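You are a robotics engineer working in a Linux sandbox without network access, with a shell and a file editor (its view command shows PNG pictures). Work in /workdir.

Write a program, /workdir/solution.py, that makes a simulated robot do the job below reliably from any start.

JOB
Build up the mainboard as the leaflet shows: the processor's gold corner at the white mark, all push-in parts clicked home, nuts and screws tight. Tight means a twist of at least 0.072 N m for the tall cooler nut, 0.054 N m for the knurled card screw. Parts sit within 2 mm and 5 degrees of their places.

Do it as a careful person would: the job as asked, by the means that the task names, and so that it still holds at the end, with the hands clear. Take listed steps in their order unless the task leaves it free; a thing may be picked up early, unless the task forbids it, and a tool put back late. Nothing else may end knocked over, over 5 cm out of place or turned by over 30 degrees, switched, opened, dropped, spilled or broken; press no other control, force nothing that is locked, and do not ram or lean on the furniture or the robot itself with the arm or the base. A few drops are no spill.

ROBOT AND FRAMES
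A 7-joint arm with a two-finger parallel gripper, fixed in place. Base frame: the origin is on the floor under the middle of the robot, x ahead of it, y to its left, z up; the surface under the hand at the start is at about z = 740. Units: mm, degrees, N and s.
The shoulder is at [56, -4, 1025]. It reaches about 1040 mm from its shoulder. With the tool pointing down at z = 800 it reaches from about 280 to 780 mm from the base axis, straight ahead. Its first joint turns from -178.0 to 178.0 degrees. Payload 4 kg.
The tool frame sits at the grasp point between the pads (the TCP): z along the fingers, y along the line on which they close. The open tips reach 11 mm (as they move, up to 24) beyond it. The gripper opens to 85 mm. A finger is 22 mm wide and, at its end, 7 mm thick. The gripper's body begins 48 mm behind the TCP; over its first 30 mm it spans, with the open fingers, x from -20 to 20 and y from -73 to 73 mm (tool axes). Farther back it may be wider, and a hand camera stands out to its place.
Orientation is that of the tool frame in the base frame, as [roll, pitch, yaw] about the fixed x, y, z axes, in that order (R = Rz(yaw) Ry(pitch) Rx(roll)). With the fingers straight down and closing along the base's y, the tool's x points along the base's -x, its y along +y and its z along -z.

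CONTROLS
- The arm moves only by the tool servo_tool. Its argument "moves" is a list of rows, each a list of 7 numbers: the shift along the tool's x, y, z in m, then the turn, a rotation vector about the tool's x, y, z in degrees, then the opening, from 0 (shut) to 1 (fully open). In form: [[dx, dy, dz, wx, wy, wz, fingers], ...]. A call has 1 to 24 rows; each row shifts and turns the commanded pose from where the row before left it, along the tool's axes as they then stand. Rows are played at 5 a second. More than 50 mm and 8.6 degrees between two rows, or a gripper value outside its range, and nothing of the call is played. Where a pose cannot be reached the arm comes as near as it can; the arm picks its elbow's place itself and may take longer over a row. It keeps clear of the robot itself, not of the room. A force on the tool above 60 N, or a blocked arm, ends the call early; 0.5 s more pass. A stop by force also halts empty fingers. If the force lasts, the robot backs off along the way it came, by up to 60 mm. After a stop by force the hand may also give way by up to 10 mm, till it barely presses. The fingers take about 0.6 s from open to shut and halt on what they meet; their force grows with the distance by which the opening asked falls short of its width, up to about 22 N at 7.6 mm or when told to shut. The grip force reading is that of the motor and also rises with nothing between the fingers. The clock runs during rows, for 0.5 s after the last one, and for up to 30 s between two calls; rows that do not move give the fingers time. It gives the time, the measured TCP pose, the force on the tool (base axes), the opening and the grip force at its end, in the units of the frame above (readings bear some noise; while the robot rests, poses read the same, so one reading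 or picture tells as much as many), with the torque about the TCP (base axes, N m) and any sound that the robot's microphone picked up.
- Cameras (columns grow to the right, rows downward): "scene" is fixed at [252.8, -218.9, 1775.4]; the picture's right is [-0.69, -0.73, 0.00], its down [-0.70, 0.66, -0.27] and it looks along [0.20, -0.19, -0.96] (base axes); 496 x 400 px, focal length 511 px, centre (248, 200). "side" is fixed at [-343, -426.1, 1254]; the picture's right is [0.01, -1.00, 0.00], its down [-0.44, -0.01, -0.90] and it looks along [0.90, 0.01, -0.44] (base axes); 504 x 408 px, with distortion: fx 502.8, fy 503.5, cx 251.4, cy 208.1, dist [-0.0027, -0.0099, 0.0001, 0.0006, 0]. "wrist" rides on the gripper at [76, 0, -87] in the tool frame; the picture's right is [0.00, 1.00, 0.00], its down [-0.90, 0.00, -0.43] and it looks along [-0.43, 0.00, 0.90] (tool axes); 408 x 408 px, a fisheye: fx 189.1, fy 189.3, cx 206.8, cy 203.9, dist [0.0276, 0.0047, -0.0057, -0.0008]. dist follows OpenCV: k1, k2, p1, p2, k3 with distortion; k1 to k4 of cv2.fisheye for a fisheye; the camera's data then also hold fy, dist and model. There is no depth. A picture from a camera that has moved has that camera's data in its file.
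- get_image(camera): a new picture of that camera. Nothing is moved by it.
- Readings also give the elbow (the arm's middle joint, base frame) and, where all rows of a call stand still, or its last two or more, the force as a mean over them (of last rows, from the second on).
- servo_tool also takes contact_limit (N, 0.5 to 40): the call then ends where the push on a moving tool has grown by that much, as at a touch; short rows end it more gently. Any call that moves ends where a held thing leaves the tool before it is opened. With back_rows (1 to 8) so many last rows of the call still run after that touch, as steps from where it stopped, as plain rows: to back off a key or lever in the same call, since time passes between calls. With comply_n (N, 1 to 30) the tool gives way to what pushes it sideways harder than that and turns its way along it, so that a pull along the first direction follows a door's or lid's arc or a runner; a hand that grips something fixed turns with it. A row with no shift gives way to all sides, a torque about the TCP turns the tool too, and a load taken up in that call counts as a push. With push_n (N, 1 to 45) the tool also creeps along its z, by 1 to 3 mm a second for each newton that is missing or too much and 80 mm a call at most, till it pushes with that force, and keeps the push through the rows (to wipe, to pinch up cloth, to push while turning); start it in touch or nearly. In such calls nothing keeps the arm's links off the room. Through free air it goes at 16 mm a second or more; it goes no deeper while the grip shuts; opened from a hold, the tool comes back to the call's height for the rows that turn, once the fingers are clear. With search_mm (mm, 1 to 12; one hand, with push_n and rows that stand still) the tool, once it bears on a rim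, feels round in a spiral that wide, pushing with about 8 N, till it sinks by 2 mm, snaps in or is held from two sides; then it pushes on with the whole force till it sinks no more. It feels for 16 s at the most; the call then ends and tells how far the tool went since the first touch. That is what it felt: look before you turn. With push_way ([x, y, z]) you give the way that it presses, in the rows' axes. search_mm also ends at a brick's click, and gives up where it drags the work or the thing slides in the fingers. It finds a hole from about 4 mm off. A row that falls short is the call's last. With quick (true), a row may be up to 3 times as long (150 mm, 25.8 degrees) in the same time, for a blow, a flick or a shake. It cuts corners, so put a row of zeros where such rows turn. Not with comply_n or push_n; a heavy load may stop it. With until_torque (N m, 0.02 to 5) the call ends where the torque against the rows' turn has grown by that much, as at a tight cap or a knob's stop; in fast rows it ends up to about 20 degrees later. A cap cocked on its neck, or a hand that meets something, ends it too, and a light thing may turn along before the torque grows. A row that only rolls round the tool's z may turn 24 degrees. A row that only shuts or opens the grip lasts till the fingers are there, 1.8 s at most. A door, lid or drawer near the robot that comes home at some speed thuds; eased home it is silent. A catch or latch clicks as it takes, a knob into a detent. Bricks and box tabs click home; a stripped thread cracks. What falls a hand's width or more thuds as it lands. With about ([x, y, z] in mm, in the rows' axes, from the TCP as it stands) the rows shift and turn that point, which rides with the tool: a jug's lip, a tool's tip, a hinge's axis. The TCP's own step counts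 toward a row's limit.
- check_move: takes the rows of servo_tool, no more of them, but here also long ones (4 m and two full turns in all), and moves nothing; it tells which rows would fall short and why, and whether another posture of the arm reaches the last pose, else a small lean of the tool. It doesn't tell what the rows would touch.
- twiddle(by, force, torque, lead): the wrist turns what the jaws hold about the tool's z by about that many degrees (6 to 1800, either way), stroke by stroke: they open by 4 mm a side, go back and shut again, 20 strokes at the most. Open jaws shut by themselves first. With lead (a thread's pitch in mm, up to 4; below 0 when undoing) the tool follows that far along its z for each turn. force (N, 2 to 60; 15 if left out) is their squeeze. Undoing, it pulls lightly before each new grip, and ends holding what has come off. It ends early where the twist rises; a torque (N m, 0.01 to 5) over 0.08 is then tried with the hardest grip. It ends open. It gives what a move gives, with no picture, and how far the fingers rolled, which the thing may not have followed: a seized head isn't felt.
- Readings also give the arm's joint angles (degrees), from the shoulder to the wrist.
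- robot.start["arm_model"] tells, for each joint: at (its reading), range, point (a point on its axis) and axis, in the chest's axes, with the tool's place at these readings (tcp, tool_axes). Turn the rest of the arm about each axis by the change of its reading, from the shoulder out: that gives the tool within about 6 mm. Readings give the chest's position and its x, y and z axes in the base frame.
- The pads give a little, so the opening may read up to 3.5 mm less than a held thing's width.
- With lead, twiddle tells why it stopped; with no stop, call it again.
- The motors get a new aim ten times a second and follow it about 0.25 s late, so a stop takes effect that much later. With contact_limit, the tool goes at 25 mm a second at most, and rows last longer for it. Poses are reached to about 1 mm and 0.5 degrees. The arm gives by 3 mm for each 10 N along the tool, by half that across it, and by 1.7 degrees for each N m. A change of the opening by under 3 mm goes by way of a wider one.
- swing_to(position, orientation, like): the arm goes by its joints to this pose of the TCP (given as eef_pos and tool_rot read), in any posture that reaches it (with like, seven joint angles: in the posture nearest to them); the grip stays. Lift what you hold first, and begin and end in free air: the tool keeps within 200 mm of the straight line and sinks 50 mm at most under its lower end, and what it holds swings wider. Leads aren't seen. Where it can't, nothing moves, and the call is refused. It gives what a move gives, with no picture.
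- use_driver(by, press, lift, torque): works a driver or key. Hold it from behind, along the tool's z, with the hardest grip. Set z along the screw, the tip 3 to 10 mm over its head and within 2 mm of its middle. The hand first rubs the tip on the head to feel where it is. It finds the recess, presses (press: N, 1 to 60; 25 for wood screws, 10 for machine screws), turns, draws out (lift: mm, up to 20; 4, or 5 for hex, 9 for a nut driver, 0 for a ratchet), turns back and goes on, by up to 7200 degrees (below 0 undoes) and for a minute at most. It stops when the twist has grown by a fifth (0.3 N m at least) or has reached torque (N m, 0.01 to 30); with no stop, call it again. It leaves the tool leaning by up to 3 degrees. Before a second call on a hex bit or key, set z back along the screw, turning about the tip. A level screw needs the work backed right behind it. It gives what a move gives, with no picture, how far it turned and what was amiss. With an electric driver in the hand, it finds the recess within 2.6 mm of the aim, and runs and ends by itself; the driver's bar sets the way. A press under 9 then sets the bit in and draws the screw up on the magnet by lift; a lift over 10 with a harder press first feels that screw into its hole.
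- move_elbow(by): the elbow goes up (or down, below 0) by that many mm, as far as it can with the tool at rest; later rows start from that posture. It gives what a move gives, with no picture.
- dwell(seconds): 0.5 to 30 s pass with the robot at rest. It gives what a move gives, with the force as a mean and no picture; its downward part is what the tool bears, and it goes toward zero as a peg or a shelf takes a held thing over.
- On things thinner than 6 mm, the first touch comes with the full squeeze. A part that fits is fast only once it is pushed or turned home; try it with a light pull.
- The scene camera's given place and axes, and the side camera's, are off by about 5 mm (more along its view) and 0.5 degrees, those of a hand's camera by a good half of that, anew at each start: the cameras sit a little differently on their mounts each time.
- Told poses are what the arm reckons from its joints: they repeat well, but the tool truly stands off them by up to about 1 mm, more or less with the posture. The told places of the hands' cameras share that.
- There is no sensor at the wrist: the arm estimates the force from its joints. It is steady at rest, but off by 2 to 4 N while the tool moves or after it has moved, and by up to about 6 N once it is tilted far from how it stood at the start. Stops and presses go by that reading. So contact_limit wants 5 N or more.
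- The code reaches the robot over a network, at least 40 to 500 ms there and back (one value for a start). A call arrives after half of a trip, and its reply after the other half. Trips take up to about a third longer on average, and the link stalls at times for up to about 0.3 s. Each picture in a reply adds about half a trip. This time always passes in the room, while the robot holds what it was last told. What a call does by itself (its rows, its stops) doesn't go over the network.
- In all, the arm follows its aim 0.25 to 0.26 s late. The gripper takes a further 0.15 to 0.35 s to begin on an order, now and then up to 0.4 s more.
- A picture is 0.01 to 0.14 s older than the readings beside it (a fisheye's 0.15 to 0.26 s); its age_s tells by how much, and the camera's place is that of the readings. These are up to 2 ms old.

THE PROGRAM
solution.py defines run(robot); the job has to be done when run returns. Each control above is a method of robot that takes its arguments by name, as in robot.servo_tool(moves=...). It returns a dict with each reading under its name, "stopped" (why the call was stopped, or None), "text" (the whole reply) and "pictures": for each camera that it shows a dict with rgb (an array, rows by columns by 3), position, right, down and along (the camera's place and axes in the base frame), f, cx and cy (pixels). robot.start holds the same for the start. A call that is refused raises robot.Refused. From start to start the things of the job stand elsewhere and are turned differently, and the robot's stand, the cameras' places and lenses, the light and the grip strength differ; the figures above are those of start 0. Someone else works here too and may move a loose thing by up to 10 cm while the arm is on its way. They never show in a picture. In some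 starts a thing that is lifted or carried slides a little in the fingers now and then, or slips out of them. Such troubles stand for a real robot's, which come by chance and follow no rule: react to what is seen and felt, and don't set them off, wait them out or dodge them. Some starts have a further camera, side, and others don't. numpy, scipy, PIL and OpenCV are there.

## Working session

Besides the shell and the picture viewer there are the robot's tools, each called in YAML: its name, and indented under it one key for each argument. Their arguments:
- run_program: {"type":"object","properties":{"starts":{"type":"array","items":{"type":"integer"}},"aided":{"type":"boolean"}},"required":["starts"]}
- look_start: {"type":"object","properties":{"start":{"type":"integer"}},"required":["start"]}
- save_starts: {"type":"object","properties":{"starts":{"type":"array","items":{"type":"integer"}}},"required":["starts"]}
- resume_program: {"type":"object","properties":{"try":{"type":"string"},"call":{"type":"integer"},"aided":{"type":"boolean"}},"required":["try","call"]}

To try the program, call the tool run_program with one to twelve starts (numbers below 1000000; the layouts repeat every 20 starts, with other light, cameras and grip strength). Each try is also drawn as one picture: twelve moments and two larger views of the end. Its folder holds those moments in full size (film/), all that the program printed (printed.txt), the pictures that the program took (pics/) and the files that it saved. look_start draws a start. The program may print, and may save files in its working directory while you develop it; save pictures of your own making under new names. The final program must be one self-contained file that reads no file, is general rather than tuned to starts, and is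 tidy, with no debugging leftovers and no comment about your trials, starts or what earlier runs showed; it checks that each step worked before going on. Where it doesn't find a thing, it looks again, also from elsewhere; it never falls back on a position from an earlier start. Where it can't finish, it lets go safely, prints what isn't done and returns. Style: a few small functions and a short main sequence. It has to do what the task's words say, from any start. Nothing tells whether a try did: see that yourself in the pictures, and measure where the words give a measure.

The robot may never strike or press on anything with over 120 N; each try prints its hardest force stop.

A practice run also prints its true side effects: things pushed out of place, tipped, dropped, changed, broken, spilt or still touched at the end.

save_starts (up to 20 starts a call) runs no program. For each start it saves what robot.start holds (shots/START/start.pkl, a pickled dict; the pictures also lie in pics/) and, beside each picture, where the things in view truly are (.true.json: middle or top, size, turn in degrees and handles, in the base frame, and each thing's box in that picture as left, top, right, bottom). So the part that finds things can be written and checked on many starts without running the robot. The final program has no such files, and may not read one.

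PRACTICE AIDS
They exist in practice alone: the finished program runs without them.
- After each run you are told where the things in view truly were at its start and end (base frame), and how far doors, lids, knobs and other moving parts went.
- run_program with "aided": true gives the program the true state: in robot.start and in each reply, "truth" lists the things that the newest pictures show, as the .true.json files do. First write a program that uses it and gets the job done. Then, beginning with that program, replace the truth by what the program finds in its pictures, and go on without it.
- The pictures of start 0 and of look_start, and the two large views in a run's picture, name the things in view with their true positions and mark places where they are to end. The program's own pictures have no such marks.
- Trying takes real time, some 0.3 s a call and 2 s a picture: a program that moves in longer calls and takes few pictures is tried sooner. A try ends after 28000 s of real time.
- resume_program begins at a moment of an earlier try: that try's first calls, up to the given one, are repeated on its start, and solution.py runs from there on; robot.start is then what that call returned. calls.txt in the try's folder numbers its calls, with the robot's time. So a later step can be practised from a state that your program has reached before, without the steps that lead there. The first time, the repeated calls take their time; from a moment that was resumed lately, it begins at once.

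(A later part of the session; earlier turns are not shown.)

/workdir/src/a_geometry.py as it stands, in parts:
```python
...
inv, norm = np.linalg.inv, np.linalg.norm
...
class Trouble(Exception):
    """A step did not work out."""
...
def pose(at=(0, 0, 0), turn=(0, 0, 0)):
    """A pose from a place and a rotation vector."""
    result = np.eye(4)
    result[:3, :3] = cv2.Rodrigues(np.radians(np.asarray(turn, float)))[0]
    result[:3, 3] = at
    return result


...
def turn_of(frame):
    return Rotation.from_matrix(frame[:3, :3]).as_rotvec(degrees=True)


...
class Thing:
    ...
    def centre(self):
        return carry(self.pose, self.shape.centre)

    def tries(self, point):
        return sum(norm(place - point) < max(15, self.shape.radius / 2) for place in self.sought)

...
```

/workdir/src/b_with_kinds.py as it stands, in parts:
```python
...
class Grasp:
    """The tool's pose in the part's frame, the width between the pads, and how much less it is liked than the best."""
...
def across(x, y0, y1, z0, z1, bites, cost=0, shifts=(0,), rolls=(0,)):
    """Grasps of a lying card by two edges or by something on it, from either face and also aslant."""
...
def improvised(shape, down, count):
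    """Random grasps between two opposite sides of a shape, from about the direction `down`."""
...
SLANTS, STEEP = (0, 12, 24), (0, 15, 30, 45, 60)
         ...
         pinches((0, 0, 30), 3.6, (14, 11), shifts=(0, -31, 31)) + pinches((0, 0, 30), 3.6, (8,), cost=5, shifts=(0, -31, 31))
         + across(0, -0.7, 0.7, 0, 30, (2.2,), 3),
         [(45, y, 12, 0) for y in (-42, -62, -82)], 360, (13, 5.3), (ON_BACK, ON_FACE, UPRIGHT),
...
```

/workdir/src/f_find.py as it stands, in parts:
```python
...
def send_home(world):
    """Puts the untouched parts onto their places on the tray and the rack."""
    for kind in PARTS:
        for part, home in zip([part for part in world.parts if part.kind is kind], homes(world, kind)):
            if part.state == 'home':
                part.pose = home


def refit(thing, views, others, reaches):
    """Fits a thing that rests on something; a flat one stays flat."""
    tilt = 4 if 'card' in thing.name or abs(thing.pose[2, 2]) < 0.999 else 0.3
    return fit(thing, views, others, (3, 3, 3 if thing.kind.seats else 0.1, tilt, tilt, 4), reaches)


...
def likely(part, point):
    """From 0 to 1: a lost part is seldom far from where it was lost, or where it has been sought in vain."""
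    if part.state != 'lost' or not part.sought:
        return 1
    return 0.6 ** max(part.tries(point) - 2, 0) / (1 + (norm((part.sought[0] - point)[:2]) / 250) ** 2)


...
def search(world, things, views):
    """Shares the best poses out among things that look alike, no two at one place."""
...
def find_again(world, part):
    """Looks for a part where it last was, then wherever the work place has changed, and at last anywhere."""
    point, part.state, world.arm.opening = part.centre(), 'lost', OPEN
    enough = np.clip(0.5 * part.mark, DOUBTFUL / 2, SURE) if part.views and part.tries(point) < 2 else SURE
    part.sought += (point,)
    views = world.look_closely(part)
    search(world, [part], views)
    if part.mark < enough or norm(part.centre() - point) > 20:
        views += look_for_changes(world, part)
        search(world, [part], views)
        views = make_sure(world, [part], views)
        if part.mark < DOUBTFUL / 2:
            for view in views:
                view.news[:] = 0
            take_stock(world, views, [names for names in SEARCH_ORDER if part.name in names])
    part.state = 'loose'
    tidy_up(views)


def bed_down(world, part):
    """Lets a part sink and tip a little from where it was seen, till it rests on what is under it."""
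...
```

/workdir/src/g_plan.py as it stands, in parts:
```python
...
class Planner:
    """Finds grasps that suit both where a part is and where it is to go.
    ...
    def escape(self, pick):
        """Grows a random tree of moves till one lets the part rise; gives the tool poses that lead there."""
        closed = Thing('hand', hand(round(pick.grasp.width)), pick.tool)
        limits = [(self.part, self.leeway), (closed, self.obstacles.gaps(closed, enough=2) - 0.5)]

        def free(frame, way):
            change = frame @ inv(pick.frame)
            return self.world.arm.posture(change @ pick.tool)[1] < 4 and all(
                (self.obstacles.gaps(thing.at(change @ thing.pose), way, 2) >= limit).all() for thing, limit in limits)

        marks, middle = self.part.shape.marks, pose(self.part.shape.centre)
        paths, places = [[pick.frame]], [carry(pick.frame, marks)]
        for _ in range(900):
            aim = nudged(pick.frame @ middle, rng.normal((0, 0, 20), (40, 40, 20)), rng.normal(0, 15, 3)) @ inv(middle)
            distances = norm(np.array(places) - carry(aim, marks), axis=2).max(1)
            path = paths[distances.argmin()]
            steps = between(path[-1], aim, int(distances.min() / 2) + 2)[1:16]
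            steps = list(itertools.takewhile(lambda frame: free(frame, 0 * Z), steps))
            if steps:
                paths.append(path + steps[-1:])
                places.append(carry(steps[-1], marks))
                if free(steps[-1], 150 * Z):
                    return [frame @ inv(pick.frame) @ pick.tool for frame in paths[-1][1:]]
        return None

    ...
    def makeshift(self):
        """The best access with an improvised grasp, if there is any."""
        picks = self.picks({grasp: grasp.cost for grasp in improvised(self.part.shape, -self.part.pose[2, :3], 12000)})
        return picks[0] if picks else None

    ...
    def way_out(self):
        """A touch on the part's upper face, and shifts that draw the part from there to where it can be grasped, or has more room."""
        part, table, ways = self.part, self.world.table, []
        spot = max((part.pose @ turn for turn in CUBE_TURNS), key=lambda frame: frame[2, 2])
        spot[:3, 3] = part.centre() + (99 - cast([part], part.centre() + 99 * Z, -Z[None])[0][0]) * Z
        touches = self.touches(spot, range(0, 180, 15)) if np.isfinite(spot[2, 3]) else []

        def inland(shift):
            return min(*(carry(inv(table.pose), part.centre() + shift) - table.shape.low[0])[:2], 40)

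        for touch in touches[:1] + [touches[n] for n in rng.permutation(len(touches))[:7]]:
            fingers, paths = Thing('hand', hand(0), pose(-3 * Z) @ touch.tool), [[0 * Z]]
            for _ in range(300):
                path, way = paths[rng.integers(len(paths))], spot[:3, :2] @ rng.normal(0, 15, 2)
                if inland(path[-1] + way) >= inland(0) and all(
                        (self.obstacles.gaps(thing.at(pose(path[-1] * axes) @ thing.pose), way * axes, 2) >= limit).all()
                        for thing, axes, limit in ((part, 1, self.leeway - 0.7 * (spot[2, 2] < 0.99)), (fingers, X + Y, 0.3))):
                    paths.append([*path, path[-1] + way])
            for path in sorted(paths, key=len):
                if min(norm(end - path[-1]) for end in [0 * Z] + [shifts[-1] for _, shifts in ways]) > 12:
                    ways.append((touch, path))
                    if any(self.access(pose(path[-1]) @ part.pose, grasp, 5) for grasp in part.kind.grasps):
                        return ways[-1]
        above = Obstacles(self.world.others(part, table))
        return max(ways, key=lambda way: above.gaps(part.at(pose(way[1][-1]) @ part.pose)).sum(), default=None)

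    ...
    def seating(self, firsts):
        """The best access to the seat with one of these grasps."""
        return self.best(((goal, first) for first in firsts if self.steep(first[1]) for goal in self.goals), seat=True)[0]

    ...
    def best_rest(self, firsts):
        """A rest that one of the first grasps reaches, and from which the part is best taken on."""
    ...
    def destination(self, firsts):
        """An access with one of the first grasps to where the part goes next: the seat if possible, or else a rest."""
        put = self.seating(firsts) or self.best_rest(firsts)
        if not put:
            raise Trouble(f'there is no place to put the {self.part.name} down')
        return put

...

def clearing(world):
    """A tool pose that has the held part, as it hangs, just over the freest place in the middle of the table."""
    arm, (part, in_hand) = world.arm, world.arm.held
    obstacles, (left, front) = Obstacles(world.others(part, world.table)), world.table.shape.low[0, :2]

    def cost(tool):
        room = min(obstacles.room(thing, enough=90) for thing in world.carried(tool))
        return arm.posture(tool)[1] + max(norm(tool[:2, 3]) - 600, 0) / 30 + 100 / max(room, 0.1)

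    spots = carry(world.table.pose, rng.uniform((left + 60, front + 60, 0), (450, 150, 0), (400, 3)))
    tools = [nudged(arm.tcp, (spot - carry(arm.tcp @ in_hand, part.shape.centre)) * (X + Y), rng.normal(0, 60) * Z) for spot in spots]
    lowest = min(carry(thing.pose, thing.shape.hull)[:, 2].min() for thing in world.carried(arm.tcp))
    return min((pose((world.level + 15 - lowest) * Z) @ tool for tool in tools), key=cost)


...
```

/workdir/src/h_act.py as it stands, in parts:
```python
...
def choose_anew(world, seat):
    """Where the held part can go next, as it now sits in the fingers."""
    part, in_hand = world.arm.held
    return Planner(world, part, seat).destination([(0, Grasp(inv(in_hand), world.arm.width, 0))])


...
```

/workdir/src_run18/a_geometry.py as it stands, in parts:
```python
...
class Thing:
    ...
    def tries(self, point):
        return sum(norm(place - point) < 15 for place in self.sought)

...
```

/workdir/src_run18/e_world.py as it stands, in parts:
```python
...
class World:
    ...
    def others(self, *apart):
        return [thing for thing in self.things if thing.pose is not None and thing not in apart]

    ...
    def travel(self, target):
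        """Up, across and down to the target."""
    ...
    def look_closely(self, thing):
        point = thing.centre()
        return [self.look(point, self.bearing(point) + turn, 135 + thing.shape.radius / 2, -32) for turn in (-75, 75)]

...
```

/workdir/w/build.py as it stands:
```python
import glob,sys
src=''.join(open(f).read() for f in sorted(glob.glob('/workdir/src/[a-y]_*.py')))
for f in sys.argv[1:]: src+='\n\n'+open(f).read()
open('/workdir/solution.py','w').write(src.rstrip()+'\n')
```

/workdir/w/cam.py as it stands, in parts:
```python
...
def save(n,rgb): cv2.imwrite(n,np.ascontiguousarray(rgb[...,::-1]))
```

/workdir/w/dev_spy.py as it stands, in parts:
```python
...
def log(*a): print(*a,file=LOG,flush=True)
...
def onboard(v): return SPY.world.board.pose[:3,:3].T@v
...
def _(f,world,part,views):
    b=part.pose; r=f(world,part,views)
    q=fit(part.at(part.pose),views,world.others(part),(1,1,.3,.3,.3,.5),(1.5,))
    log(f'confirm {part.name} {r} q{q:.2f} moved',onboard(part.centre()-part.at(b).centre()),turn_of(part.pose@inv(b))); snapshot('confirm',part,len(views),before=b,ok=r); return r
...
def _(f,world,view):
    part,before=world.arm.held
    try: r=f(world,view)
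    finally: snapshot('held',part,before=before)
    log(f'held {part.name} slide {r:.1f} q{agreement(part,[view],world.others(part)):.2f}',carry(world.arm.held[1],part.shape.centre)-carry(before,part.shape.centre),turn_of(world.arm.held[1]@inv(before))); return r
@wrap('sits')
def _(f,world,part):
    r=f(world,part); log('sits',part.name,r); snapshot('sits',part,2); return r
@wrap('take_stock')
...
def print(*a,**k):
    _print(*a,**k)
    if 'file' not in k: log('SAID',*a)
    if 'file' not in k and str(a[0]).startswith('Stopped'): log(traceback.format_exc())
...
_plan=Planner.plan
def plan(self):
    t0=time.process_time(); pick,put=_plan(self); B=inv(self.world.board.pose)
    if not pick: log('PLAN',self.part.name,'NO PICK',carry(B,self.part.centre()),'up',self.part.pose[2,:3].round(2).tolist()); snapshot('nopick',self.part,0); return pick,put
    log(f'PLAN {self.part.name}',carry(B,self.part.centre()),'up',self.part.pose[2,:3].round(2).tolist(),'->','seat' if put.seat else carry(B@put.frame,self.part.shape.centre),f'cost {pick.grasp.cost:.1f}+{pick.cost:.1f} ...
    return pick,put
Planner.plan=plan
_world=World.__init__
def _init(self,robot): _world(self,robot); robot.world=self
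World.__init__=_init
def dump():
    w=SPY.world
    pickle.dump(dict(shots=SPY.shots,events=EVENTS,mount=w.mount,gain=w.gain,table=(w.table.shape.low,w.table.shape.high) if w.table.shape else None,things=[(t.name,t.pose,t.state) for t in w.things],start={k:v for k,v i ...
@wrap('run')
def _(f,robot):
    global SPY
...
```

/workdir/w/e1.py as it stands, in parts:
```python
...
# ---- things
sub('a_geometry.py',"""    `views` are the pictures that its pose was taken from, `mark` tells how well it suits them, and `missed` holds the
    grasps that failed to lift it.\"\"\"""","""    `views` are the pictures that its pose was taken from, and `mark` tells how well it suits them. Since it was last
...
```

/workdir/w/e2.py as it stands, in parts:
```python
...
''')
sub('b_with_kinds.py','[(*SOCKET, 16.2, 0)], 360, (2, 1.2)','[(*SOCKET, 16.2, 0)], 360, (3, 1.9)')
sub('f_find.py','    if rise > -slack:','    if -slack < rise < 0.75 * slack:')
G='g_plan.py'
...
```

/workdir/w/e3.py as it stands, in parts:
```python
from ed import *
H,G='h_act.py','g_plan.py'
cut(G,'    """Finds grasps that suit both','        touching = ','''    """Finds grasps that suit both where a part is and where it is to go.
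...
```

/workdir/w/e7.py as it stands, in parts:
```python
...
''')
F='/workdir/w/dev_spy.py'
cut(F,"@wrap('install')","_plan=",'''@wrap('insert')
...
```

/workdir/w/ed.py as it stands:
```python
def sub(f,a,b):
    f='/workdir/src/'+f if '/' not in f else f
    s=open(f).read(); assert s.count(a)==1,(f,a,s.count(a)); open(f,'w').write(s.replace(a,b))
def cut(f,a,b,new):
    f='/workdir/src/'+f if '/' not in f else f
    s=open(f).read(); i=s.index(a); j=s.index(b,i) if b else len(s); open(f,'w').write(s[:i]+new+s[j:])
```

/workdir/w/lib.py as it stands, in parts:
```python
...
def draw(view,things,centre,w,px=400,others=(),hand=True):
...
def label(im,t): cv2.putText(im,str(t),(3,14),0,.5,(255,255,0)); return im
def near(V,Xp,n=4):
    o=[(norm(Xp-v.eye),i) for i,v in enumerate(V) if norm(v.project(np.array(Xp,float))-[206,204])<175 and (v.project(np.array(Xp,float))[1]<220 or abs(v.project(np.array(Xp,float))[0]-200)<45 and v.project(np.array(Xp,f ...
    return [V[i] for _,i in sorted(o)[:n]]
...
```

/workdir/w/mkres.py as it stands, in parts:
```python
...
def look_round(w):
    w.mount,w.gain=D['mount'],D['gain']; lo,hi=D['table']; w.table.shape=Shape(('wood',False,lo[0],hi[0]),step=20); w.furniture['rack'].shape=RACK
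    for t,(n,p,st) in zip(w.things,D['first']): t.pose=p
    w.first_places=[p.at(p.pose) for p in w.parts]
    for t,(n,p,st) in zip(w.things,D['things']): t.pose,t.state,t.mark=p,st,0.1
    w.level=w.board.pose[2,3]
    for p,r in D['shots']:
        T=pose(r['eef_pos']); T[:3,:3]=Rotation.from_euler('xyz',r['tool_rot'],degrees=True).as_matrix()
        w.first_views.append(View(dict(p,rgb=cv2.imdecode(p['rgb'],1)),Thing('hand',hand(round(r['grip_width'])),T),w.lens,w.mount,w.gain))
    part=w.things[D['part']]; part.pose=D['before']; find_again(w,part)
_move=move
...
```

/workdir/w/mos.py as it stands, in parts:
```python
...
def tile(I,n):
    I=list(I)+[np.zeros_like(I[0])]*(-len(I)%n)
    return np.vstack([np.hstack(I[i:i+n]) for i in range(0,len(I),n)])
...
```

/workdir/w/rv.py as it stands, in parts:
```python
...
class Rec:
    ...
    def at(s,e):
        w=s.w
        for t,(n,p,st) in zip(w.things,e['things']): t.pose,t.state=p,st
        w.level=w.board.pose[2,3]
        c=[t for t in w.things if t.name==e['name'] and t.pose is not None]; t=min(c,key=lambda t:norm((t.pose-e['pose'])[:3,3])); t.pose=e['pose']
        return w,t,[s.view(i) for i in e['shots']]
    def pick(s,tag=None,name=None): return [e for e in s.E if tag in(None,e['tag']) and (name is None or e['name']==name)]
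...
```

resume_program:
  try: "018_start124"
  call: 494

```text
start 124: the program ran to its end; ended at 1048 s after 76 calls; force stops 0; side effects: none; picture: runs/019_start124/film.png
truly, at the start (base frame, mm): processor middle [87.0, -675.0, 763.0], turned -135.0 degrees; processor heat sink middle [417.0, -208.0, 757.0], turned -129.0 degrees; coin cell middle [148.0, -623.0, 763.0], turned -135.0 degrees; beeper middle [52.0, -726.0, 747.0], turned 52.0 degrees; tall cooler nut middle [54.0, -514.0, 759.0], turned -57.0 degrees; tall cooler nut middle [88.0, -471.0, 759.0], turned -107.0 degrees; small cooler fan middle [572.0, -256.0, 747.0], turned 129.0 degrees; square chipset heat sink middle [674.0, -353.0, 748.0], turned -88.0 degrees; long regulator heat sink middle [278.0, -215.0, 751.0], turned 62.0 degrees; long memory card middle [157.0, -707.0, 763.0], turned -137.0 degrees; long memory card middle [179.0, -730.0, 763.0], turned -137.0 degrees; long memory card middle [201.0, -754.0, 763.0], turned -137.0 degrees; graphics card middle [303.0, -568.0, 761.0], turned -135.0 degrees; knurled card screw middle [180.0, -506.0, 754.0], turned 125.0 degrees; network card middle [232.0, -350.0, 760.0], turned -54.0 degrees; knurled card screw middle [101.0, -611.0, 757.0], turned -135.0 degrees
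truly, at the end (base frame, mm): processor middle [305.0, -520.0, 759.0], turned -135.0 degrees; processor heat sink middle [417.0, -208.0, 757.0], turned -129.0 degrees; coin cell middle [317.0, -320.0, 756.0], turned 46.0 degrees; beeper middle [282.0, -356.0, 760.0], turned 170.0 degrees; tall cooler nut middle [54.0, -514.0, 759.0], turned -57.0 degrees; tall cooler nut middle [88.0, -471.0, 759.0], turned -107.0 degrees; small cooler fan middle [572.0, -256.0, 747.0], turned 129.0 degrees; square chipset heat sink middle [332.0, -366.0, 761.0], turned 45.0 degrees; long regulator heat sink middle [342.0, -556.0, 764.0], turned -135.0 degrees; long memory card middle [260.0, -465.0, 767.0], turned -135.0 degrees; long memory card middle [246.0, -451.0, 767.0], turned -135.0 degrees; long memory card middle [193.0, -746.0, 754.0], turned -137.0 degrees; graphics card middle [-83.0, -570.0, 747.0], turned -135.0 degrees; knurled card screw middle [180.0, -506.0, 754.0], turned 125.0 degrees; network card middle [358.0, -128.0, 749.0], turned -135.0 degrees; knurled card screw middle [101.0, -611.0, 757.0], turned -135.0 degrees
Stopped: _() takes 3 positional arguments but 5 were given. Not done: memory card, processor sink, nut, nut, fan, network card, graphics card, screw, screw
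t1048
```

```bash
cd /workdir/w && python3 - <<'EOF'
from ed import *
sub('/workdir/w/dev_spy.py','''def _(f,world,part):
    b=part.centre(); log('DRAG',part.name); f(world,part); log''','''def _(f,world,part,touch,path):
    b=part.centre(); log('DRAG',part.name,onboard(path[-1])); f(world,part,touch,path); log''')
EOF
cd .. && python3 w/build.py w/dev_spy.py w/dev_res.py; grep -v "^   #" runs/019_start124/log.txt | cut -c1-200 | head
```

```text
TROUBLE memory card
found memory card [291.1 108.6  13.7] [0.0, 0.92, -0.4] mark 332 pics 18 cpu 13 TRUE []
PLAN memory card NO PICK [291.1 108.6  14.5] up [0.0, 0.92, -0.4]
RESCUE memory card [291.1 108.6  14.5] [0.0, 0.92, -0.4]
SAID Stopped: _() takes 3 positional arguments but 5 were given. Not done: memory card, processor sink, nut, nut, fan, network card, graphics card, screw, screw
Traceback (most recent call last):
  File "solution.py", line 2093, in run
    move(world, part, world.board.pose @ pose((x, y, z), yaw * Z))
    ~~~~^^^^^^^^^^^^^^^^^^^^^^^^^^^^^^^^^^^^^^^^^^^^^^^^^^^^^^^^^^
  File "solution.py", line 2218, in move
```

resume_program:
  try: "018_start124"
  call: 494

```text
start 124: the program ran to its end; ended at 2511 s after 858 calls; force stops 0; side effects: none; picture: runs/020_start124/film.png
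truly, at the start (base frame, mm): processor middle [87.0, -675.0, 763.0], turned -135.0 degrees; processor heat sink middle [417.0, -208.0, 757.0], turned -129.0 degrees; coin cell middle [148.0, -623.0, 763.0], turned -135.0 degrees; beeper middle [52.0, -726.0, 747.0], turned 52.0 degrees; tall cooler nut middle [54.0, -514.0, 759.0], turned -57.0 degrees; tall cooler nut middle [88.0, -471.0, 759.0], turned -107.0 degrees; small cooler fan middle [572.0, -256.0, 747.0], turned 129.0 degrees; square chipset heat sink middle [674.0, -353.0, 748.0], turned -88.0 degrees; long regulator heat sink middle [278.0, -215.0, 751.0], turned 62.0 degrees; long memory card middle [157.0, -707.0, 763.0], turned -137.0 degrees; long memory card middle [179.0, -730.0, 763.0], turned -137.0 degrees; long memory card middle [201.0, -754.0, 763.0], turned -137.0 degrees; graphics card middle [303.0, -568.0, 761.0], turned -135.0 degrees; knurled card screw middle [180.0, -506.0, 754.0], turned 125.0 degrees; network card middle [232.0, -350.0, 760.0], turned -54.0 degrees; knurled card screw middle [101.0, -611.0, 757.0], turned -135.0 degrees
truly, at the end (base frame, mm): processor middle [305.0, -520.0, 759.0], turned -135.0 degrees; processor heat sink middle [417.0, -208.0, 757.0], turned -129.0 degrees; coin cell middle [317.0, -320.0, 756.0], turned 46.0 degrees; beeper middle [282.0, -356.0, 760.0], turned 170.0 degrees; tall cooler nut middle [54.0, -514.0, 759.0], turned -57.0 degrees; tall cooler nut middle [88.0, -471.0, 759.0], turned -107.0 degrees; small cooler fan middle [572.0, -256.0, 747.0], turned 129.0 degrees; square chipset heat sink middle [332.0, -366.0, 761.0], turned 45.0 degrees; long regulator heat sink middle [342.0, -556.0, 764.0], turned -135.0 degrees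; long memory card middle [260.0, -465.0, 767.0], turned -135.0 degrees; long memory card middle [246.0, -451.0, 767.0], turned -135.0 degrees; long memory card middle [275.0, -824.0, 755.0], turned -143.0 degrees; graphics card middle [-83.0, -570.0, 747.0], turned -135.0 degrees; knurled card screw middle [180.0, -506.0, 754.0], turned 125.0 degrees; network card middle [358.0, -128.0, 749.0], turned -135.0 degrees; knurled card screw middle [101.0, -611.0, 757.0], turned -135.0 degrees
the memory card lay awkwardly; looking again
the memory card lay awkwardly; looking again
the memory card lay awkwardly; looking again
the memory card lay awkwardly; looking again
the hand missed the memory card; looking again
the memory card lay awkwardly; looking again
the hand missed the memory card; looking again
the hand missed the memory card; looking again
the memory card lay awkwardly; looking again
the hand missed the memory card; looking again
the hand missed the memory card; looking again
the hand missed the memory card; looking again
Stopped: the memory card lay awkwardly. Not done: memory card, processor sink, nut, nut, fan, network card, graphics card, screw, screw
t2511
```

```bash
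cd /workdir; grep -v "^   #" runs/020_start124/log.txt | cut -c1-170 | head -90; grep -A14 "^DRAG" runs/020_start124/log.txt | cut -c1-200 | head -34; cd w; export OMP_NUM_THREADS=1 OPENBLAS_NUM_THREADS=1; cat > t1.py <<'EOF'
from rv import *
R=Rec('020_start124'); ims=[]
for e in R.pick('again')[:12]:
    w,t,V=R.at(e); v=near(V,t.centre(),1) or V
    ims.append(label(draw(v[0],[t],t.centre(),220,300,w.others(t)),e['shots'][0])); R.V.clear()
save('t.png',tile(ims,4))
EOF
python3 t1.py
```

```text
TROUBLE memory card
found memory card [291.2 108.6  13.5] [0.0, 0.92, -0.4] mark 292 pics 18 cpu 14 TRUE []
PLAN memory card NO PICK [291.2 108.6  13.5] up [0.0, 0.92, -0.4]
RESCUE memory card [291.2 108.6  13.5] [0.0, 0.92, -0.4]
DRAG memory card [-27.7  21.9   9.2]
dragged by [-22.8  22.6  -0. ]
SAID the memory card lay awkwardly; looking again
TROUBLE memory card
found memory card [277.3 124.3  13.9] [0.0, 0.9, -0.43] mark 96 pics 2 cpu 2 TRUE []
PLAN memory card NO PICK [277.3 124.3  13.9] up [0.0, 0.9, -0.43]
RESCUE memory card [277.3 124.3  13.9] [0.0, 0.9, -0.43]
DRAG memory card [18.1 21.5 10.3]
dragged by [18.3 21.9 -0. ]
SAID the memory card lay awkwardly; looking again
TROUBLE memory card
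found memory card [290.8 142.4  13.7] [-0.0, 0.93, -0.38] mark 257 pics 2 cpu 3 TRUE []
PLAN memory card NO PICK [290.8 142.4  14.1] up [-0.0, 0.93, -0.38]
RESCUE memory card [290.8 142.4  14.1] [-0.0, 0.93, -0.38]
DRAG memory card [-10.8  18.9   7.4]
dragged by [-6.8 17.7 -0. ]
SAID the memory card lay awkwardly; looking again
TROUBLE memory card
found memory card [301.9 152.9  13.6] [0.0, 0.92, -0.38] mark 159 pics 2 cpu 2 TRUE []
PLAN memory card NO PICK [301.9 152.9  13.6] up [0.0, 0.92, -0.38]
RESCUE memory card [301.9 152.9  13.6] [0.0, 0.92, -0.38]
DRAG memory card [-12.1   9.2   3.5]
dragged by [-9.   8.7 -0. ]
SAID the memory card lay awkwardly; looking again
TROUBLE memory card
found memory card [297.  157.6  13.6] [0.0, 0.91, -0.41] mark 47 pics 18 cpu 24 TRUE []
PLAN memory card NO PICK [297.  157.6  13.6] up [0.0, 0.91, -0.41]
RESCUE memory card [297.  157.6  13.6] [0.0, 0.91, -0.41]
confirm memory card True q0.31 moved [-0.2 -0.5  0.4] [-0.9 -0.5 -0.2]
CLOSE memory card w29.9 overlap 5.5 at [237.8 156.1  30. ] z [-0.12, 0.26, -0.96] y [-0.06, -0.97, -0.25]
SAID the hand missed the memory card; looking again
TROUBLE memory card
found memory card [328.1 155.6  14.2] [0.01, 0.92, -0.38] mark 52 pics 18 cpu 30 TRUE []
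PLAN memory card NO PICK [328.1 155.6  14.2] up [0.01, 0.92, -0.38]
RESCUE memory card [328.1 155.6  14.2] [0.01, 0.92, -0.38]
DRAG memory card [-26.4  16.9   5.9]
dragged by [-22.5  16.1  -0. ]
SAID the memory card lay awkwardly; looking again
TROUBLE memory card
found memory card [257.  166.8  13.9] [-0.0, 0.92, -0.4] mark 66 pics 18 cpu 16 TRUE []
PLAN memory card [257.  166.8  13.9] up [-0.0, 0.92, -0.4] -> [464.9   5.7   2. ] cost 4.0+1.8+2.0 w30.0 z [0.35, 0.37, -0.86] out 0 [] cpu 2
confirm memory card True q0.40 moved [-0.2 -0.6  0.1] [-0.7 -0.3  0.1]
CLOSE memory card w30.0 overlap 1.6 at [253.  156.2  36.5] z [0.35, 0.38, -0.86] y [-0.02, -0.91, -0.41]
SAID the hand missed the memory card; looking again
TROUBLE memory card
found memory card [256.9 166.5  13.8] [0.01, 0.91, -0.42] mark 59 pics 2 cpu 3 TRUE []
PLAN memory card [256.9 166.5  13.8] up [0.01, 0.91, -0.42] -> [ 471.1 -110.6    2. ] cost 4.0+5.9+2.0 w30.0 z [0.36, 0.38, -0.85] out 0 [] cpu 2
confirm memory card True q0.40 moved [ 0.  -0.2 -0.1] [-0.4 -0.6 -0. ]
CLOSE memory card w30.0 overlap 1.6 at [253.1 155.9  36. ] z [0.35, 0.39, -0.85] y [-0.02, -0.9, -0.43]
SAID the hand missed the memory card; looking again
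TROUBLE memory card
found memory card [245.7 172.8  13.5] [0.01, 0.91, -0.42] mark 47 pics 18 cpu 32 TRUE []
PLAN memory card [245.7 172.8  13.5] up [0.01, 0.91, -0.42] -> [440.8   6.7   2. ] cost 4.0+6.8+2.0 w30.0 z [0.38, 0.37, -0.85] out 0 [] cpu 3
RESCUE memory card [245.7 172.8  13.5] [0.01, 0.91, -0.42]
DRAG memory card [-8.4 18.2  8.1]
dragged by [-4.2 16.3 -0. ]
SAID the memory card lay awkwardly; looking again
TROUBLE memory card
found memory card [257.4 185.4  13.8] [0.01, 0.89, -0.45] mark 41 pics 18 cpu 31 TRUE []
PLAN memory card [257.4 185.4  13.8] up [0.01, 0.89, -0.45] -> [436.6 -84.8   2. ] cost 3.0+6.7+2.7 w30.0 z [0.05, 0.45, -0.89] out 0 [] cpu 3
confirm memory card True q0.35 moved [-0.  -0.4  0.3] [ 0.3 -0.2  0.1]
CLOSE memory card w30.0 overlap 2.2 at [256.3 175.   34.1] z [0.05, 0.45, -0.89] y [-0.09, -0.89, -0.45]
SAID the hand missed the memory card; looking again
TROUBLE memory card
found memory card [228.7 192.3  13.9] [0.0, 0.91, -0.41] mark 31 pics 18 cpu 29 TRUE []
PLAN memory card [228.7 192.3  13.9] up [0.0, 0.91, -0.41] -> [ 435.2 -108.3    2. ] cost 3.0+8.3+2.0 w30.0 z [0.06, 0.4, -0.91] out 0 [] cpu 2
RESCUE memory card [228.7 192.3  13.9] [0.0, 0.91, -0.41]
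confirm memory card True q0.24 moved [ 0.1 -0.1 -0.1] [-0.2 -0.1 -0.1]
CLOSE memory card w30.0 overlap 4.1 at [240.9 182.1  32.5] z [0.05, 0.41, -0.91] y [-0.12, -0.9, -0.41]
SAID the hand missed the memory card; looking again
TROUBLE memory card
found memory card [323.3 181.3  14.2] [0.01, 0.89, -0.46] mark 32 pics 20 cpu 34 TRUE []
PLAN memory card [323.3 181.3  14.2] up [0.01, 0.89, -0.46] -> [ 445.4 -124.5    2. ] cost 3.0+9.0+2.0 w30.0 z [0.08, 0.45, -0.89] out 0 [] cpu 3
confirm memory card True q0.21 moved [ 0.  -0.2  0.3] [2.  1.  0.2]
CLOSE memory card w30.0 overlap 2.2 at [321.7 171.7  34.7] z [0.07, 0.42, -0.9] y [-0.14, -0.89, -0.43]
SAID the hand missed the memory card; looking again
TROUBLE memory card
found memory card [277.8 199.7  11.1] [-0.01, 0.74, 0.67] mark 76 pics 18 cpu 17 TRUE []
PLAN memory card NO PICK [277.8 199.7  11.1] up [-0.01, 0.74, 0.67]
RESCUE memory card [277.8 199.7  11.1] [-0.01, 0.74, 0.67]
DRAG memory card [18.3 22.6 22.6]
dragged by [18.4 21.1 -0. ]
SAID Stopped: the memory card lay awkwardly. Not done: memory card, processor sink, nut, nut, fan, network card, graphics card, screw, screw
Traceback (most recent call last):
  File "solution.py", line 2093, in run
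    move(world, part, world.board.pose @ pose((x, y, z), yaw * Z))
DRAG memory card [-27.7  21.9   9.2]
   #74 t1048 servo_tool 11  [291.6  97.   49.9] F [1.2 0.4 1.5] Tz -0.16 w 0.0 j3 -17 
   #75 t1049 dwell 0  [291.1  96.8  49.4] F [ 1.4 -0.5  1.2] Tz -0.02 w 0.0 j3 -17 
   #76 t1050 servo_tool 1  [291.1  98.   49.4] F [ 0.4 -0.2  1.2] Tz 0.0 w 0.0 j3 -18 
   #77 t1052 servo_tool 1 {'contact_limit': 6} [290.8  97.5  38. ] F [0.3 0.4 1.3] Tz 0.21 w 0.0 j3 -17 stopped in row 1: contact
   #78 t1054 servo_tool 9 {'push_n': 6} [268.3 120.   40.8] F [-4.1 -0.9  7.5] Tz 0.05 w 0.0 j3 -16 
   #79 t1055 dwell 0  [268.  120.   40.8] F [-4.1 -1.1  7.1] Tz 0.03 w 0.0 j3 -16 
   #80 t1057 servo_tool 1  [264.  120.9  55.2] F [ 0.4 -0.3  0.5] Tz -0.11 w 0.0 j3 -16 
dragged by [-22.8  22.6  -0. ]
SAID the memory card lay awkwardly; looking again
   #81 t1058 dwell 0  [264.  120.8  55. ] F [ 0.3 -0.4  0.5] Tz -0.14 w 0.0 j3 -16 
   #82 t1060 servo_tool 1 {'contact_limit': 15} [264.5 120.2  80. ] F [ 0.7  0.1 -0.1] Tz -0.01 w 0.0 j3 -16 
   #83 t1062 servo_tool 3  [264.4 120.3 176.4] F [0.8 0.1 0.1] Tz -0.02 w 0.0 j3 -15 
TROUBLE memory card
   #84 t1066 servo_tool 17  [195.   77.4 123.5] F [ 0.1 -1.9  0.8] Tz 0.2 w 84.8 j3 -6 
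--
DRAG memory card [18.1 21.5 10.3]
   #93 t1087 servo_tool 11  [277.3 113.3  50.1] F [ 0.9 -0.4 -0.6] Tz -0.03 w 0.0 j3 -17 
   #94 t1088 dwell 0  [276.7 113.5  49.7] F [ 0.7 -0.5 -0.5] Tz 0.01 w 0.0 j3 -17 
   #95 t1089 servo_tool 1  [276.5 112.4  49.5] F [ 0.8 -0.3 -0.7] Tz -0.03 w 0.0 j3 -17 
   #96 t1091 servo_tool 1 {'contact_limit': 6} [277.  112.1  38. ] F [0.2 0.1 0.1] Tz 0.27 w 0.0 j3 -17 stopped in row 1: contact
   #97 t1093 servo_tool 8 {'push_n': 6} [295.1 134.   39.5] F [-0.7  5.3  6.3] Tz -0.06 w 0.0 j3 -17 
   #98 t1094 dwell 0  [295.3 134.   39.5] F [-0.8  5.2  6.4] Tz 0.0 w 0.0 j3 -17 
   #99 t1095 servo_tool 1  [294.8 134.4  53.5] F [-0.7 -0.5  0.2] Tz 0.29 w 0.0 j3 -16 
dragged by [18.3 21.9 -0. ]
SAID the memory card lay awkwardly; looking again
   #100 t1096 dwell 0  [295.  134.4  53.7] F [-0.5 -0.7  0.1] Tz 0.27 w 0.0 j3 -16 
   #101 t1098 servo_tool 1 {'contact_limit': 15} [295.2 134.2  79. ] F [ 0.6  0.4 -0.8] Tz -0.04 w 0.0 j3 -16 
   #102 t1099 servo_tool 3  [295.2 134.4 176.9] F [ 1.  -0.6  0.2] Tz 0.01 w 0.0 j3 -16 
TROUBLE memory card
   #103 t1104 servo_tool 17  [208.   80.  124.3] F [ 0.  -1.2 -0.3] Tz 0.26 w 85.3 j3 -9 
--
DRAG memory card [-10.8  18.9   7.4]
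   #112 t1126 servo_tool 11  [290.4 132.   50.9] F [ 1.2 -1.2  0.3] Tz 0.16 w 0.0 j3 -15 
```

View /workdir/w/t.png

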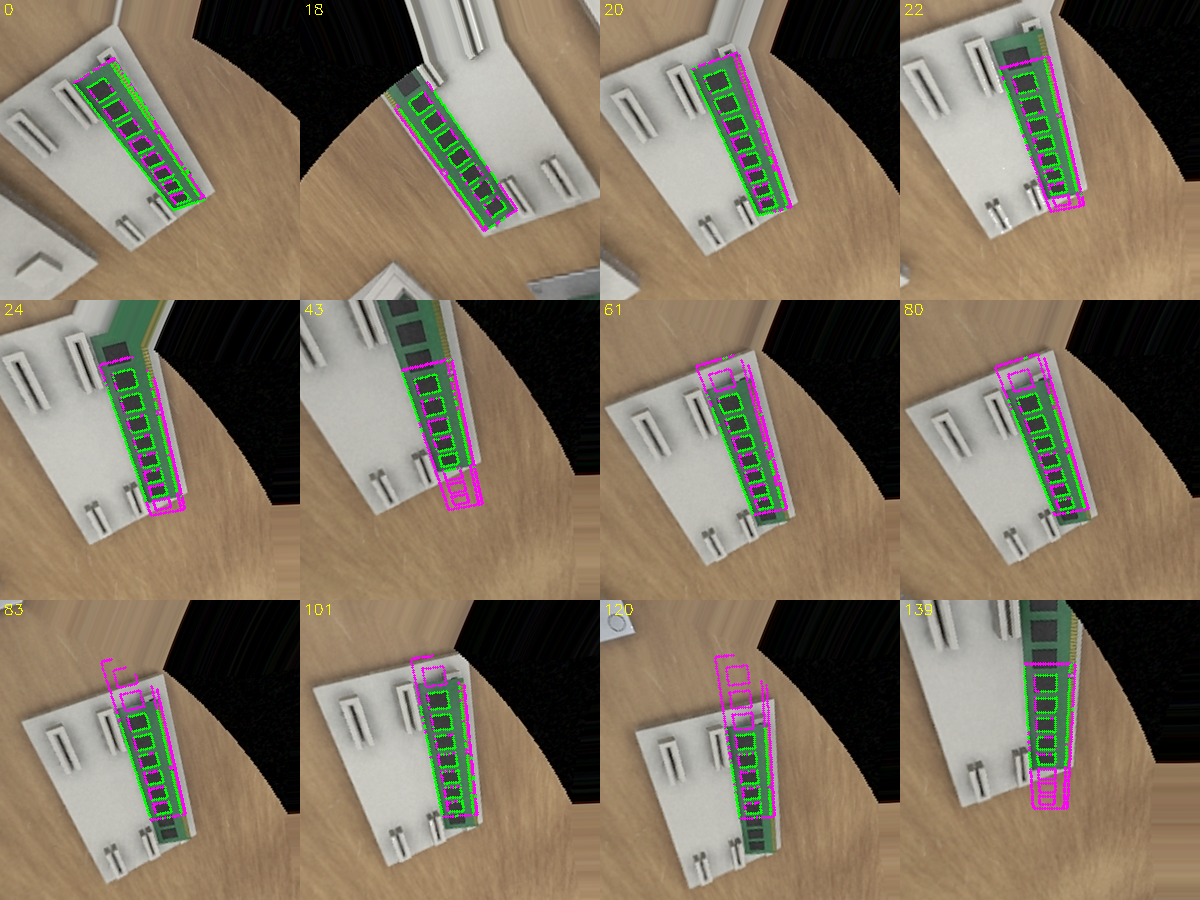

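```bash
cd /workdir/w && export OMP_NUM_THREADS=1 OPENBLAS_NUM_THREADS=1 && python3 - <<'EOF'
from ed import *
sub('b_with_kinds.py','across(0, -0.7, 0.7, 0, 30, (2.2,), 3),','across(0, -0.7, 0.7, 0, 30, (2.2, 1.2), 3, (0, -20, 20), SLANTS),')
sub('g_plan.py','self.leeway - 0.7 * (spot[2, 2] < 0.99))','self.leeway)')
sub('a_geometry.py','< max(15, self.shape.radius / 2) for','< 15 for')
sub('f_find.py','''    """From 0 to 1: a lost part is seldom far from where it was lost, or where it has been sought in vain."""
    if part.state != 'lost' or not part.sought:
        return 1
    return 0.6 ** max(part.tries(point) - 2, 0) / (1''','''    """From 0 to 1: a lost part is seldom far from where it was lost, or, if small, where it has been sought in vain."""
    if part.state != 'lost' or not part.sought:
        return 1
    return 0.6 ** (max(part.tries(point) - 2, 0) * (part.shape.radius < 30)) / (1''')
sub('f_find.py','''    views = world.look_closely(part)
    search(world, [part], views)
''','''    views = world.look_closely(part)
    for thing in world.furniture.values():
        if norm(thing.centre() - point) < thing.shape.radius:
            refit(thing, views, world.others(thing), (8, 4, 2, 1.5))
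    send_home(world)
    search(world, [part], views)
''')
EOF
cat > t2.py <<'EOF'
from rv import *
R=Rec('018_start124'); ims=[]
for e in R.pick('again'):
    w,t,V=R.at(e); V=V[:2]
    for thing in w.furniture.values():
        if norm(thing.centre() - t.at(e['before']).centre()) < thing.shape.radius:
            b=thing.pose; q=refit(thing, V, w.others(thing), (8, 4, 2, 1.5)); print(thing.name,'%.2f'%q,(inv(b)@thing.pose)[:3,3],turn_of(inv(b)@thing.pose))
    R.V.clear()
for n in (2,3,5):
    e=R.pick('again')[n]
    w,t,V=R.at(e); K=inv(w.furniture['rack'].pose); bed_down(w,t); t0=time.time()
    pick,put=Planner(w,t,w.board.pose@pose((45,-82,12)),()).plan()
    print(pick and (pick.grasp.width,pick.grasp.cost,pick.cost,pick.opening,(K@pick.tool)[:3,2:].T,put.cost),time.time()-t0)
EOF
python3 t2.py | sed 's/\(\.[0-9][0-9]\)[0-9]*/\1/g'; sed -i "s/part.pose=D\['before'\]; find_again(w,part)/part.state='loose'/" mkres.py; python3 mkres.py 018_start124 again "memory card" 0; echo "CAP=1110" >> dev_res.py; cd ..; python3 w/build.py w/dev_spy.py w/dev_res.py
```

```text
rack 0.74 [ 0.64  0.2  -0.15] [-0.24  0.09 -0.11]
rack 0.57 [ 0.15  0.27 -0.18] [-0.19 -0.06 -0.15]
rack 0.58 [ 0.28  0.09 -0.09] [-0.25 -0.09 -0.15]
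rack 0.57 [ 0.47  0.2  -0.08] [-0.23  0.   -0.14]
rack 0.57 [ 0.28  0.28 -0.21] [-0.16 -0.01 -0.16]
rack 0.57 [ 0.28  0.23 -0.18] [-0.28 -0.13 -0.13]
rack 0.54 [ 0.31  0.05 -0.2 ] [-0.22 -0.09 -0.15]
rack 0.55 [-1.79 -0.83 -0.14] [-0.33  0.04 -0.95]
rack 0.58 [ 1.03 -0.66 -0.12] [-0.16  0.28 -1.22]
rack 0.57 [ 1.04 -0.44 -0.09] [-0.19  0.33 -1.19]
rack 0.57 [ 1.12 -0.5  -0.17] [-0.16  0.22 -1.18]
rack 0.59 [ 0.94 -0.47 -0.13] [-0.09  0.11 -1.22]
Traceback (most recent call last):
  File "/workdir/w/t2.py", line 12, in <module>
    pick,put=Planner(w,t,w.board.pose@pose((45,-82,12)),()).plan()
             ~~~~~~~~~~~~~~~~~~~~~~~~~~~~~~~~~~~~~~~~~~~~~~~~~~~^^
  File "/workdir/src/g_plan.py", line 244, in plan
    put = self.destination(firsts())
  File "/workdir/src/g_plan.py", line 230, in destination
    raise Trouble(f'there is no place to put the {self.part.name} down')
lib.Trouble: there is no place to put the memory card down
```

```bash
cd /workdir/w && export OMP_NUM_THREADS=1 OPENBLAS_NUM_THREADS=1 && python3 - <<'EOF'
from ed import *
cut('g_plan.py','        put = self.seating(firsts) or self.best_rest(firsts)','    def plan(','''        return self.seating(firsts) or self.best_rest(firsts)

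''')
cut('g_plan.py','    def plan(','def clearing','''    def plan(self):
        """An access where the part is and one with the same grasp where it goes next, if there are any."""
        def firsts():
            return [(grasp.cost + pick.cost, grasp) for grasp, pick in picks.items()]

        picks = {pick.grasp: pick for pick in self.picks()}
        put = self.seating(firsts())
        if picks and not put:
            picks = {pick.grasp: pick for pick in [*self.picks(self.outlook)[:24], *list(picks.values())[:8]]}
            put = self.destination(firsts())
        return put and picks[put.grasp], put


''')
sub('g_plan.py','''        """The best access with an improvised grasp, if there is any."""
        picks = self.picks({grasp: grasp.cost for grasp in improvised(self.part.shape, -self.part.pose[2, :3], 12000)})
''','''        """The best access with any grasp, usual or improvised, if there is one."""
        grasps = [*self.kind.grasps, *improvised(self.part.shape, -self.part.pose[2, :3], 12000)]
        picks = self.picks({grasp: grasp.cost for grasp in grasps})
''')
sub('h_act.py','''    return Planner(world, part, seat).destination([(0, Grasp(inv(in_hand), world.arm.width, 0))])
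''','''    put = Planner(world, part, seat).destination([(0, Grasp(inv(in_hand), world.arm.width, 0))])
    if not put:
        world.travel(clearing(world))
        raise Trouble(f'the {part.name} hung askew in the hand')
    return put
''')
EOF
cat > t2.py <<'EOF'
from rv import *
R=Rec('018_start124'); ims=[]
for n in (2,3,5):
    e=R.pick('again')[n]
    w,t,V=R.at(e); K=inv(w.furniture['rack'].pose); bed_down(w,t); t0=time.time()
    pick,put=Planner(w,t,w.board.pose@pose((45,-82,12)),()).plan()
    print(pick and (pick.grasp.width,pick.grasp.cost,pick.cost,pick.opening,(K@pick.tool)[:3,2:].T,put.cost),time.time()-t0)
    pick=Planner(w,t).makeshift()
    print('  ',pick and (pick.grasp.width,pick.grasp.cost,pick.cost,pick.opening,(K@pick.tool)[:3,2:].T.tolist()),time.time()-t0)
EOF
python3 t2.py | sed 's/\(\.[0-9][0-9]\)[0-9]*/\1/g'; cd ..; python3 w/build.py w/dev_spy.py w/dev_res.py
```

```text
None 2.19
   (np.float64(27.40), np.float64(12.7), np.float64(3.98), np.float64(39.40), [[0.34, -0.00, -0.93], [-3.05, 20.81, 34.38]]) 5.40
None 0.15
   None 3.02
None 2.01
   (np.float64(27.40), np.float64(12.7), np.float64(2.71), np.float64(39.40), [[0.34, -0.00, -0.93], [-3.04, 20.80, 34.60]]) 4.97
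```

```bash
cd /workdir/w && export OMP_NUM_THREADS=1 OPENBLAS_NUM_THREADS=1 && python3 - <<'EOF'
from ed import *
sub('b_with_kinds.py','(2.2, 1.2), 3, (0, -20, 20), SLANTS),','(2.2, 1.2, 0.2), 3, (0, 20), SLANTS),')
EOF
python3 t2.py | sed 's/\(\.[0-9][0-9]\)[0-9]*/\1/g'; cd ..; python3 w/build.py w/dev_spy.py w/dev_res.py; tail -1 solution.py
```

```text
None 1.87
   (np.float64(27.40), np.float64(13.4), np.float64(1.33), np.float64(39.40), [[0.34, -0.00, -0.93], [-3.05, 20.82, 35.38]]) 4.45
None 1.53
   (np.float64(27.40), np.float64(13.4), np.float64(2.17), np.float64(39.40), [[0.34, 0.00, -0.93], [-3.21, 20.79, 34.77]]) 4.18
None 2.06
   (np.float64(29.34), np.float64(8.4), 4.0, np.float64(41.34), [[0.00, 0.20, -0.97], [0.56, 16.56, 35.71]]) 4.74
CAP=1110
```

resume_program:
  try: "018_start124"
  call: 494

```text
start 124: the program ran to its end; ended at 1124 s after 105 calls; force stops 0; side effects: mb memory3 is still touched; picture: runs/021_start124/film.png
truly, at the start (base frame, mm): processor middle [87.0, -675.0, 763.0], turned -135.0 degrees; processor heat sink middle [417.0, -208.0, 757.0], turned -129.0 degrees; coin cell middle [148.0, -623.0, 763.0], turned -135.0 degrees; beeper middle [52.0, -726.0, 747.0], turned 52.0 degrees; tall cooler nut middle [54.0, -514.0, 759.0], turned -57.0 degrees; tall cooler nut middle [88.0, -471.0, 759.0], turned -107.0 degrees; small cooler fan middle [572.0, -256.0, 747.0], turned 129.0 degrees; square chipset heat sink middle [674.0, -353.0, 748.0], turned -88.0 degrees; long regulator heat sink middle [278.0, -215.0, 751.0], turned 62.0 degrees; long memory card middle [157.0, -707.0, 763.0], turned -137.0 degrees; long memory card middle [179.0, -730.0, 763.0], turned -137.0 degrees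; long memory card middle [201.0, -754.0, 763.0], turned -137.0 degrees; graphics card middle [303.0, -568.0, 761.0], turned -135.0 degrees; knurled card screw middle [180.0, -506.0, 754.0], turned 125.0 degrees; network card middle [232.0, -350.0, 760.0], turned -54.0 degrees; knurled card screw middle [101.0, -611.0, 757.0], turned -135.0 degrees
truly, at the end (base frame, mm): processor middle [305.0, -520.0, 759.0], turned -135.0 degrees; processor heat sink middle [417.0, -208.0, 757.0], turned -129.0 degrees; coin cell middle [317.0, -320.0, 756.0], turned 46.0 degrees; beeper middle [282.0, -356.0, 760.0], turned 170.0 degrees; tall cooler nut middle [54.0, -514.0, 759.0], turned -57.0 degrees; tall cooler nut middle [88.0, -471.0, 759.0], turned -107.0 degrees; small cooler fan middle [572.0, -256.0, 747.0], turned 129.0 degrees; square chipset heat sink middle [332.0, -366.0, 761.0], turned 45.0 degrees; long regulator heat sink middle [342.0, -556.0, 764.0], turned -135.0 degrees; long memory card middle [260.0, -465.0, 767.0], turned -135.0 degrees; long memory card middle [246.0, -451.0, 767.0], turned -135.0 degrees; long memory card middle [232.0, -438.0, 770.0], turned 45.0 degrees; graphics card middle [-83.0, -570.0, 747.0], turned -135.0 degrees; knurled card screw middle [180.0, -506.0, 754.0], turned 125.0 degrees; network card middle [358.0, -128.0, 749.0], turned -135.0 degrees; knurled card screw middle [101.0, -611.0, 757.0], turned -135.0 degrees
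the hand missed the memory card; looking again
CAP; not done: ['memory card', 'processor sink', 'nut', 'nut', 'fan', 'network card', 'graphics card', 'screw', 'screw']
t1124
```

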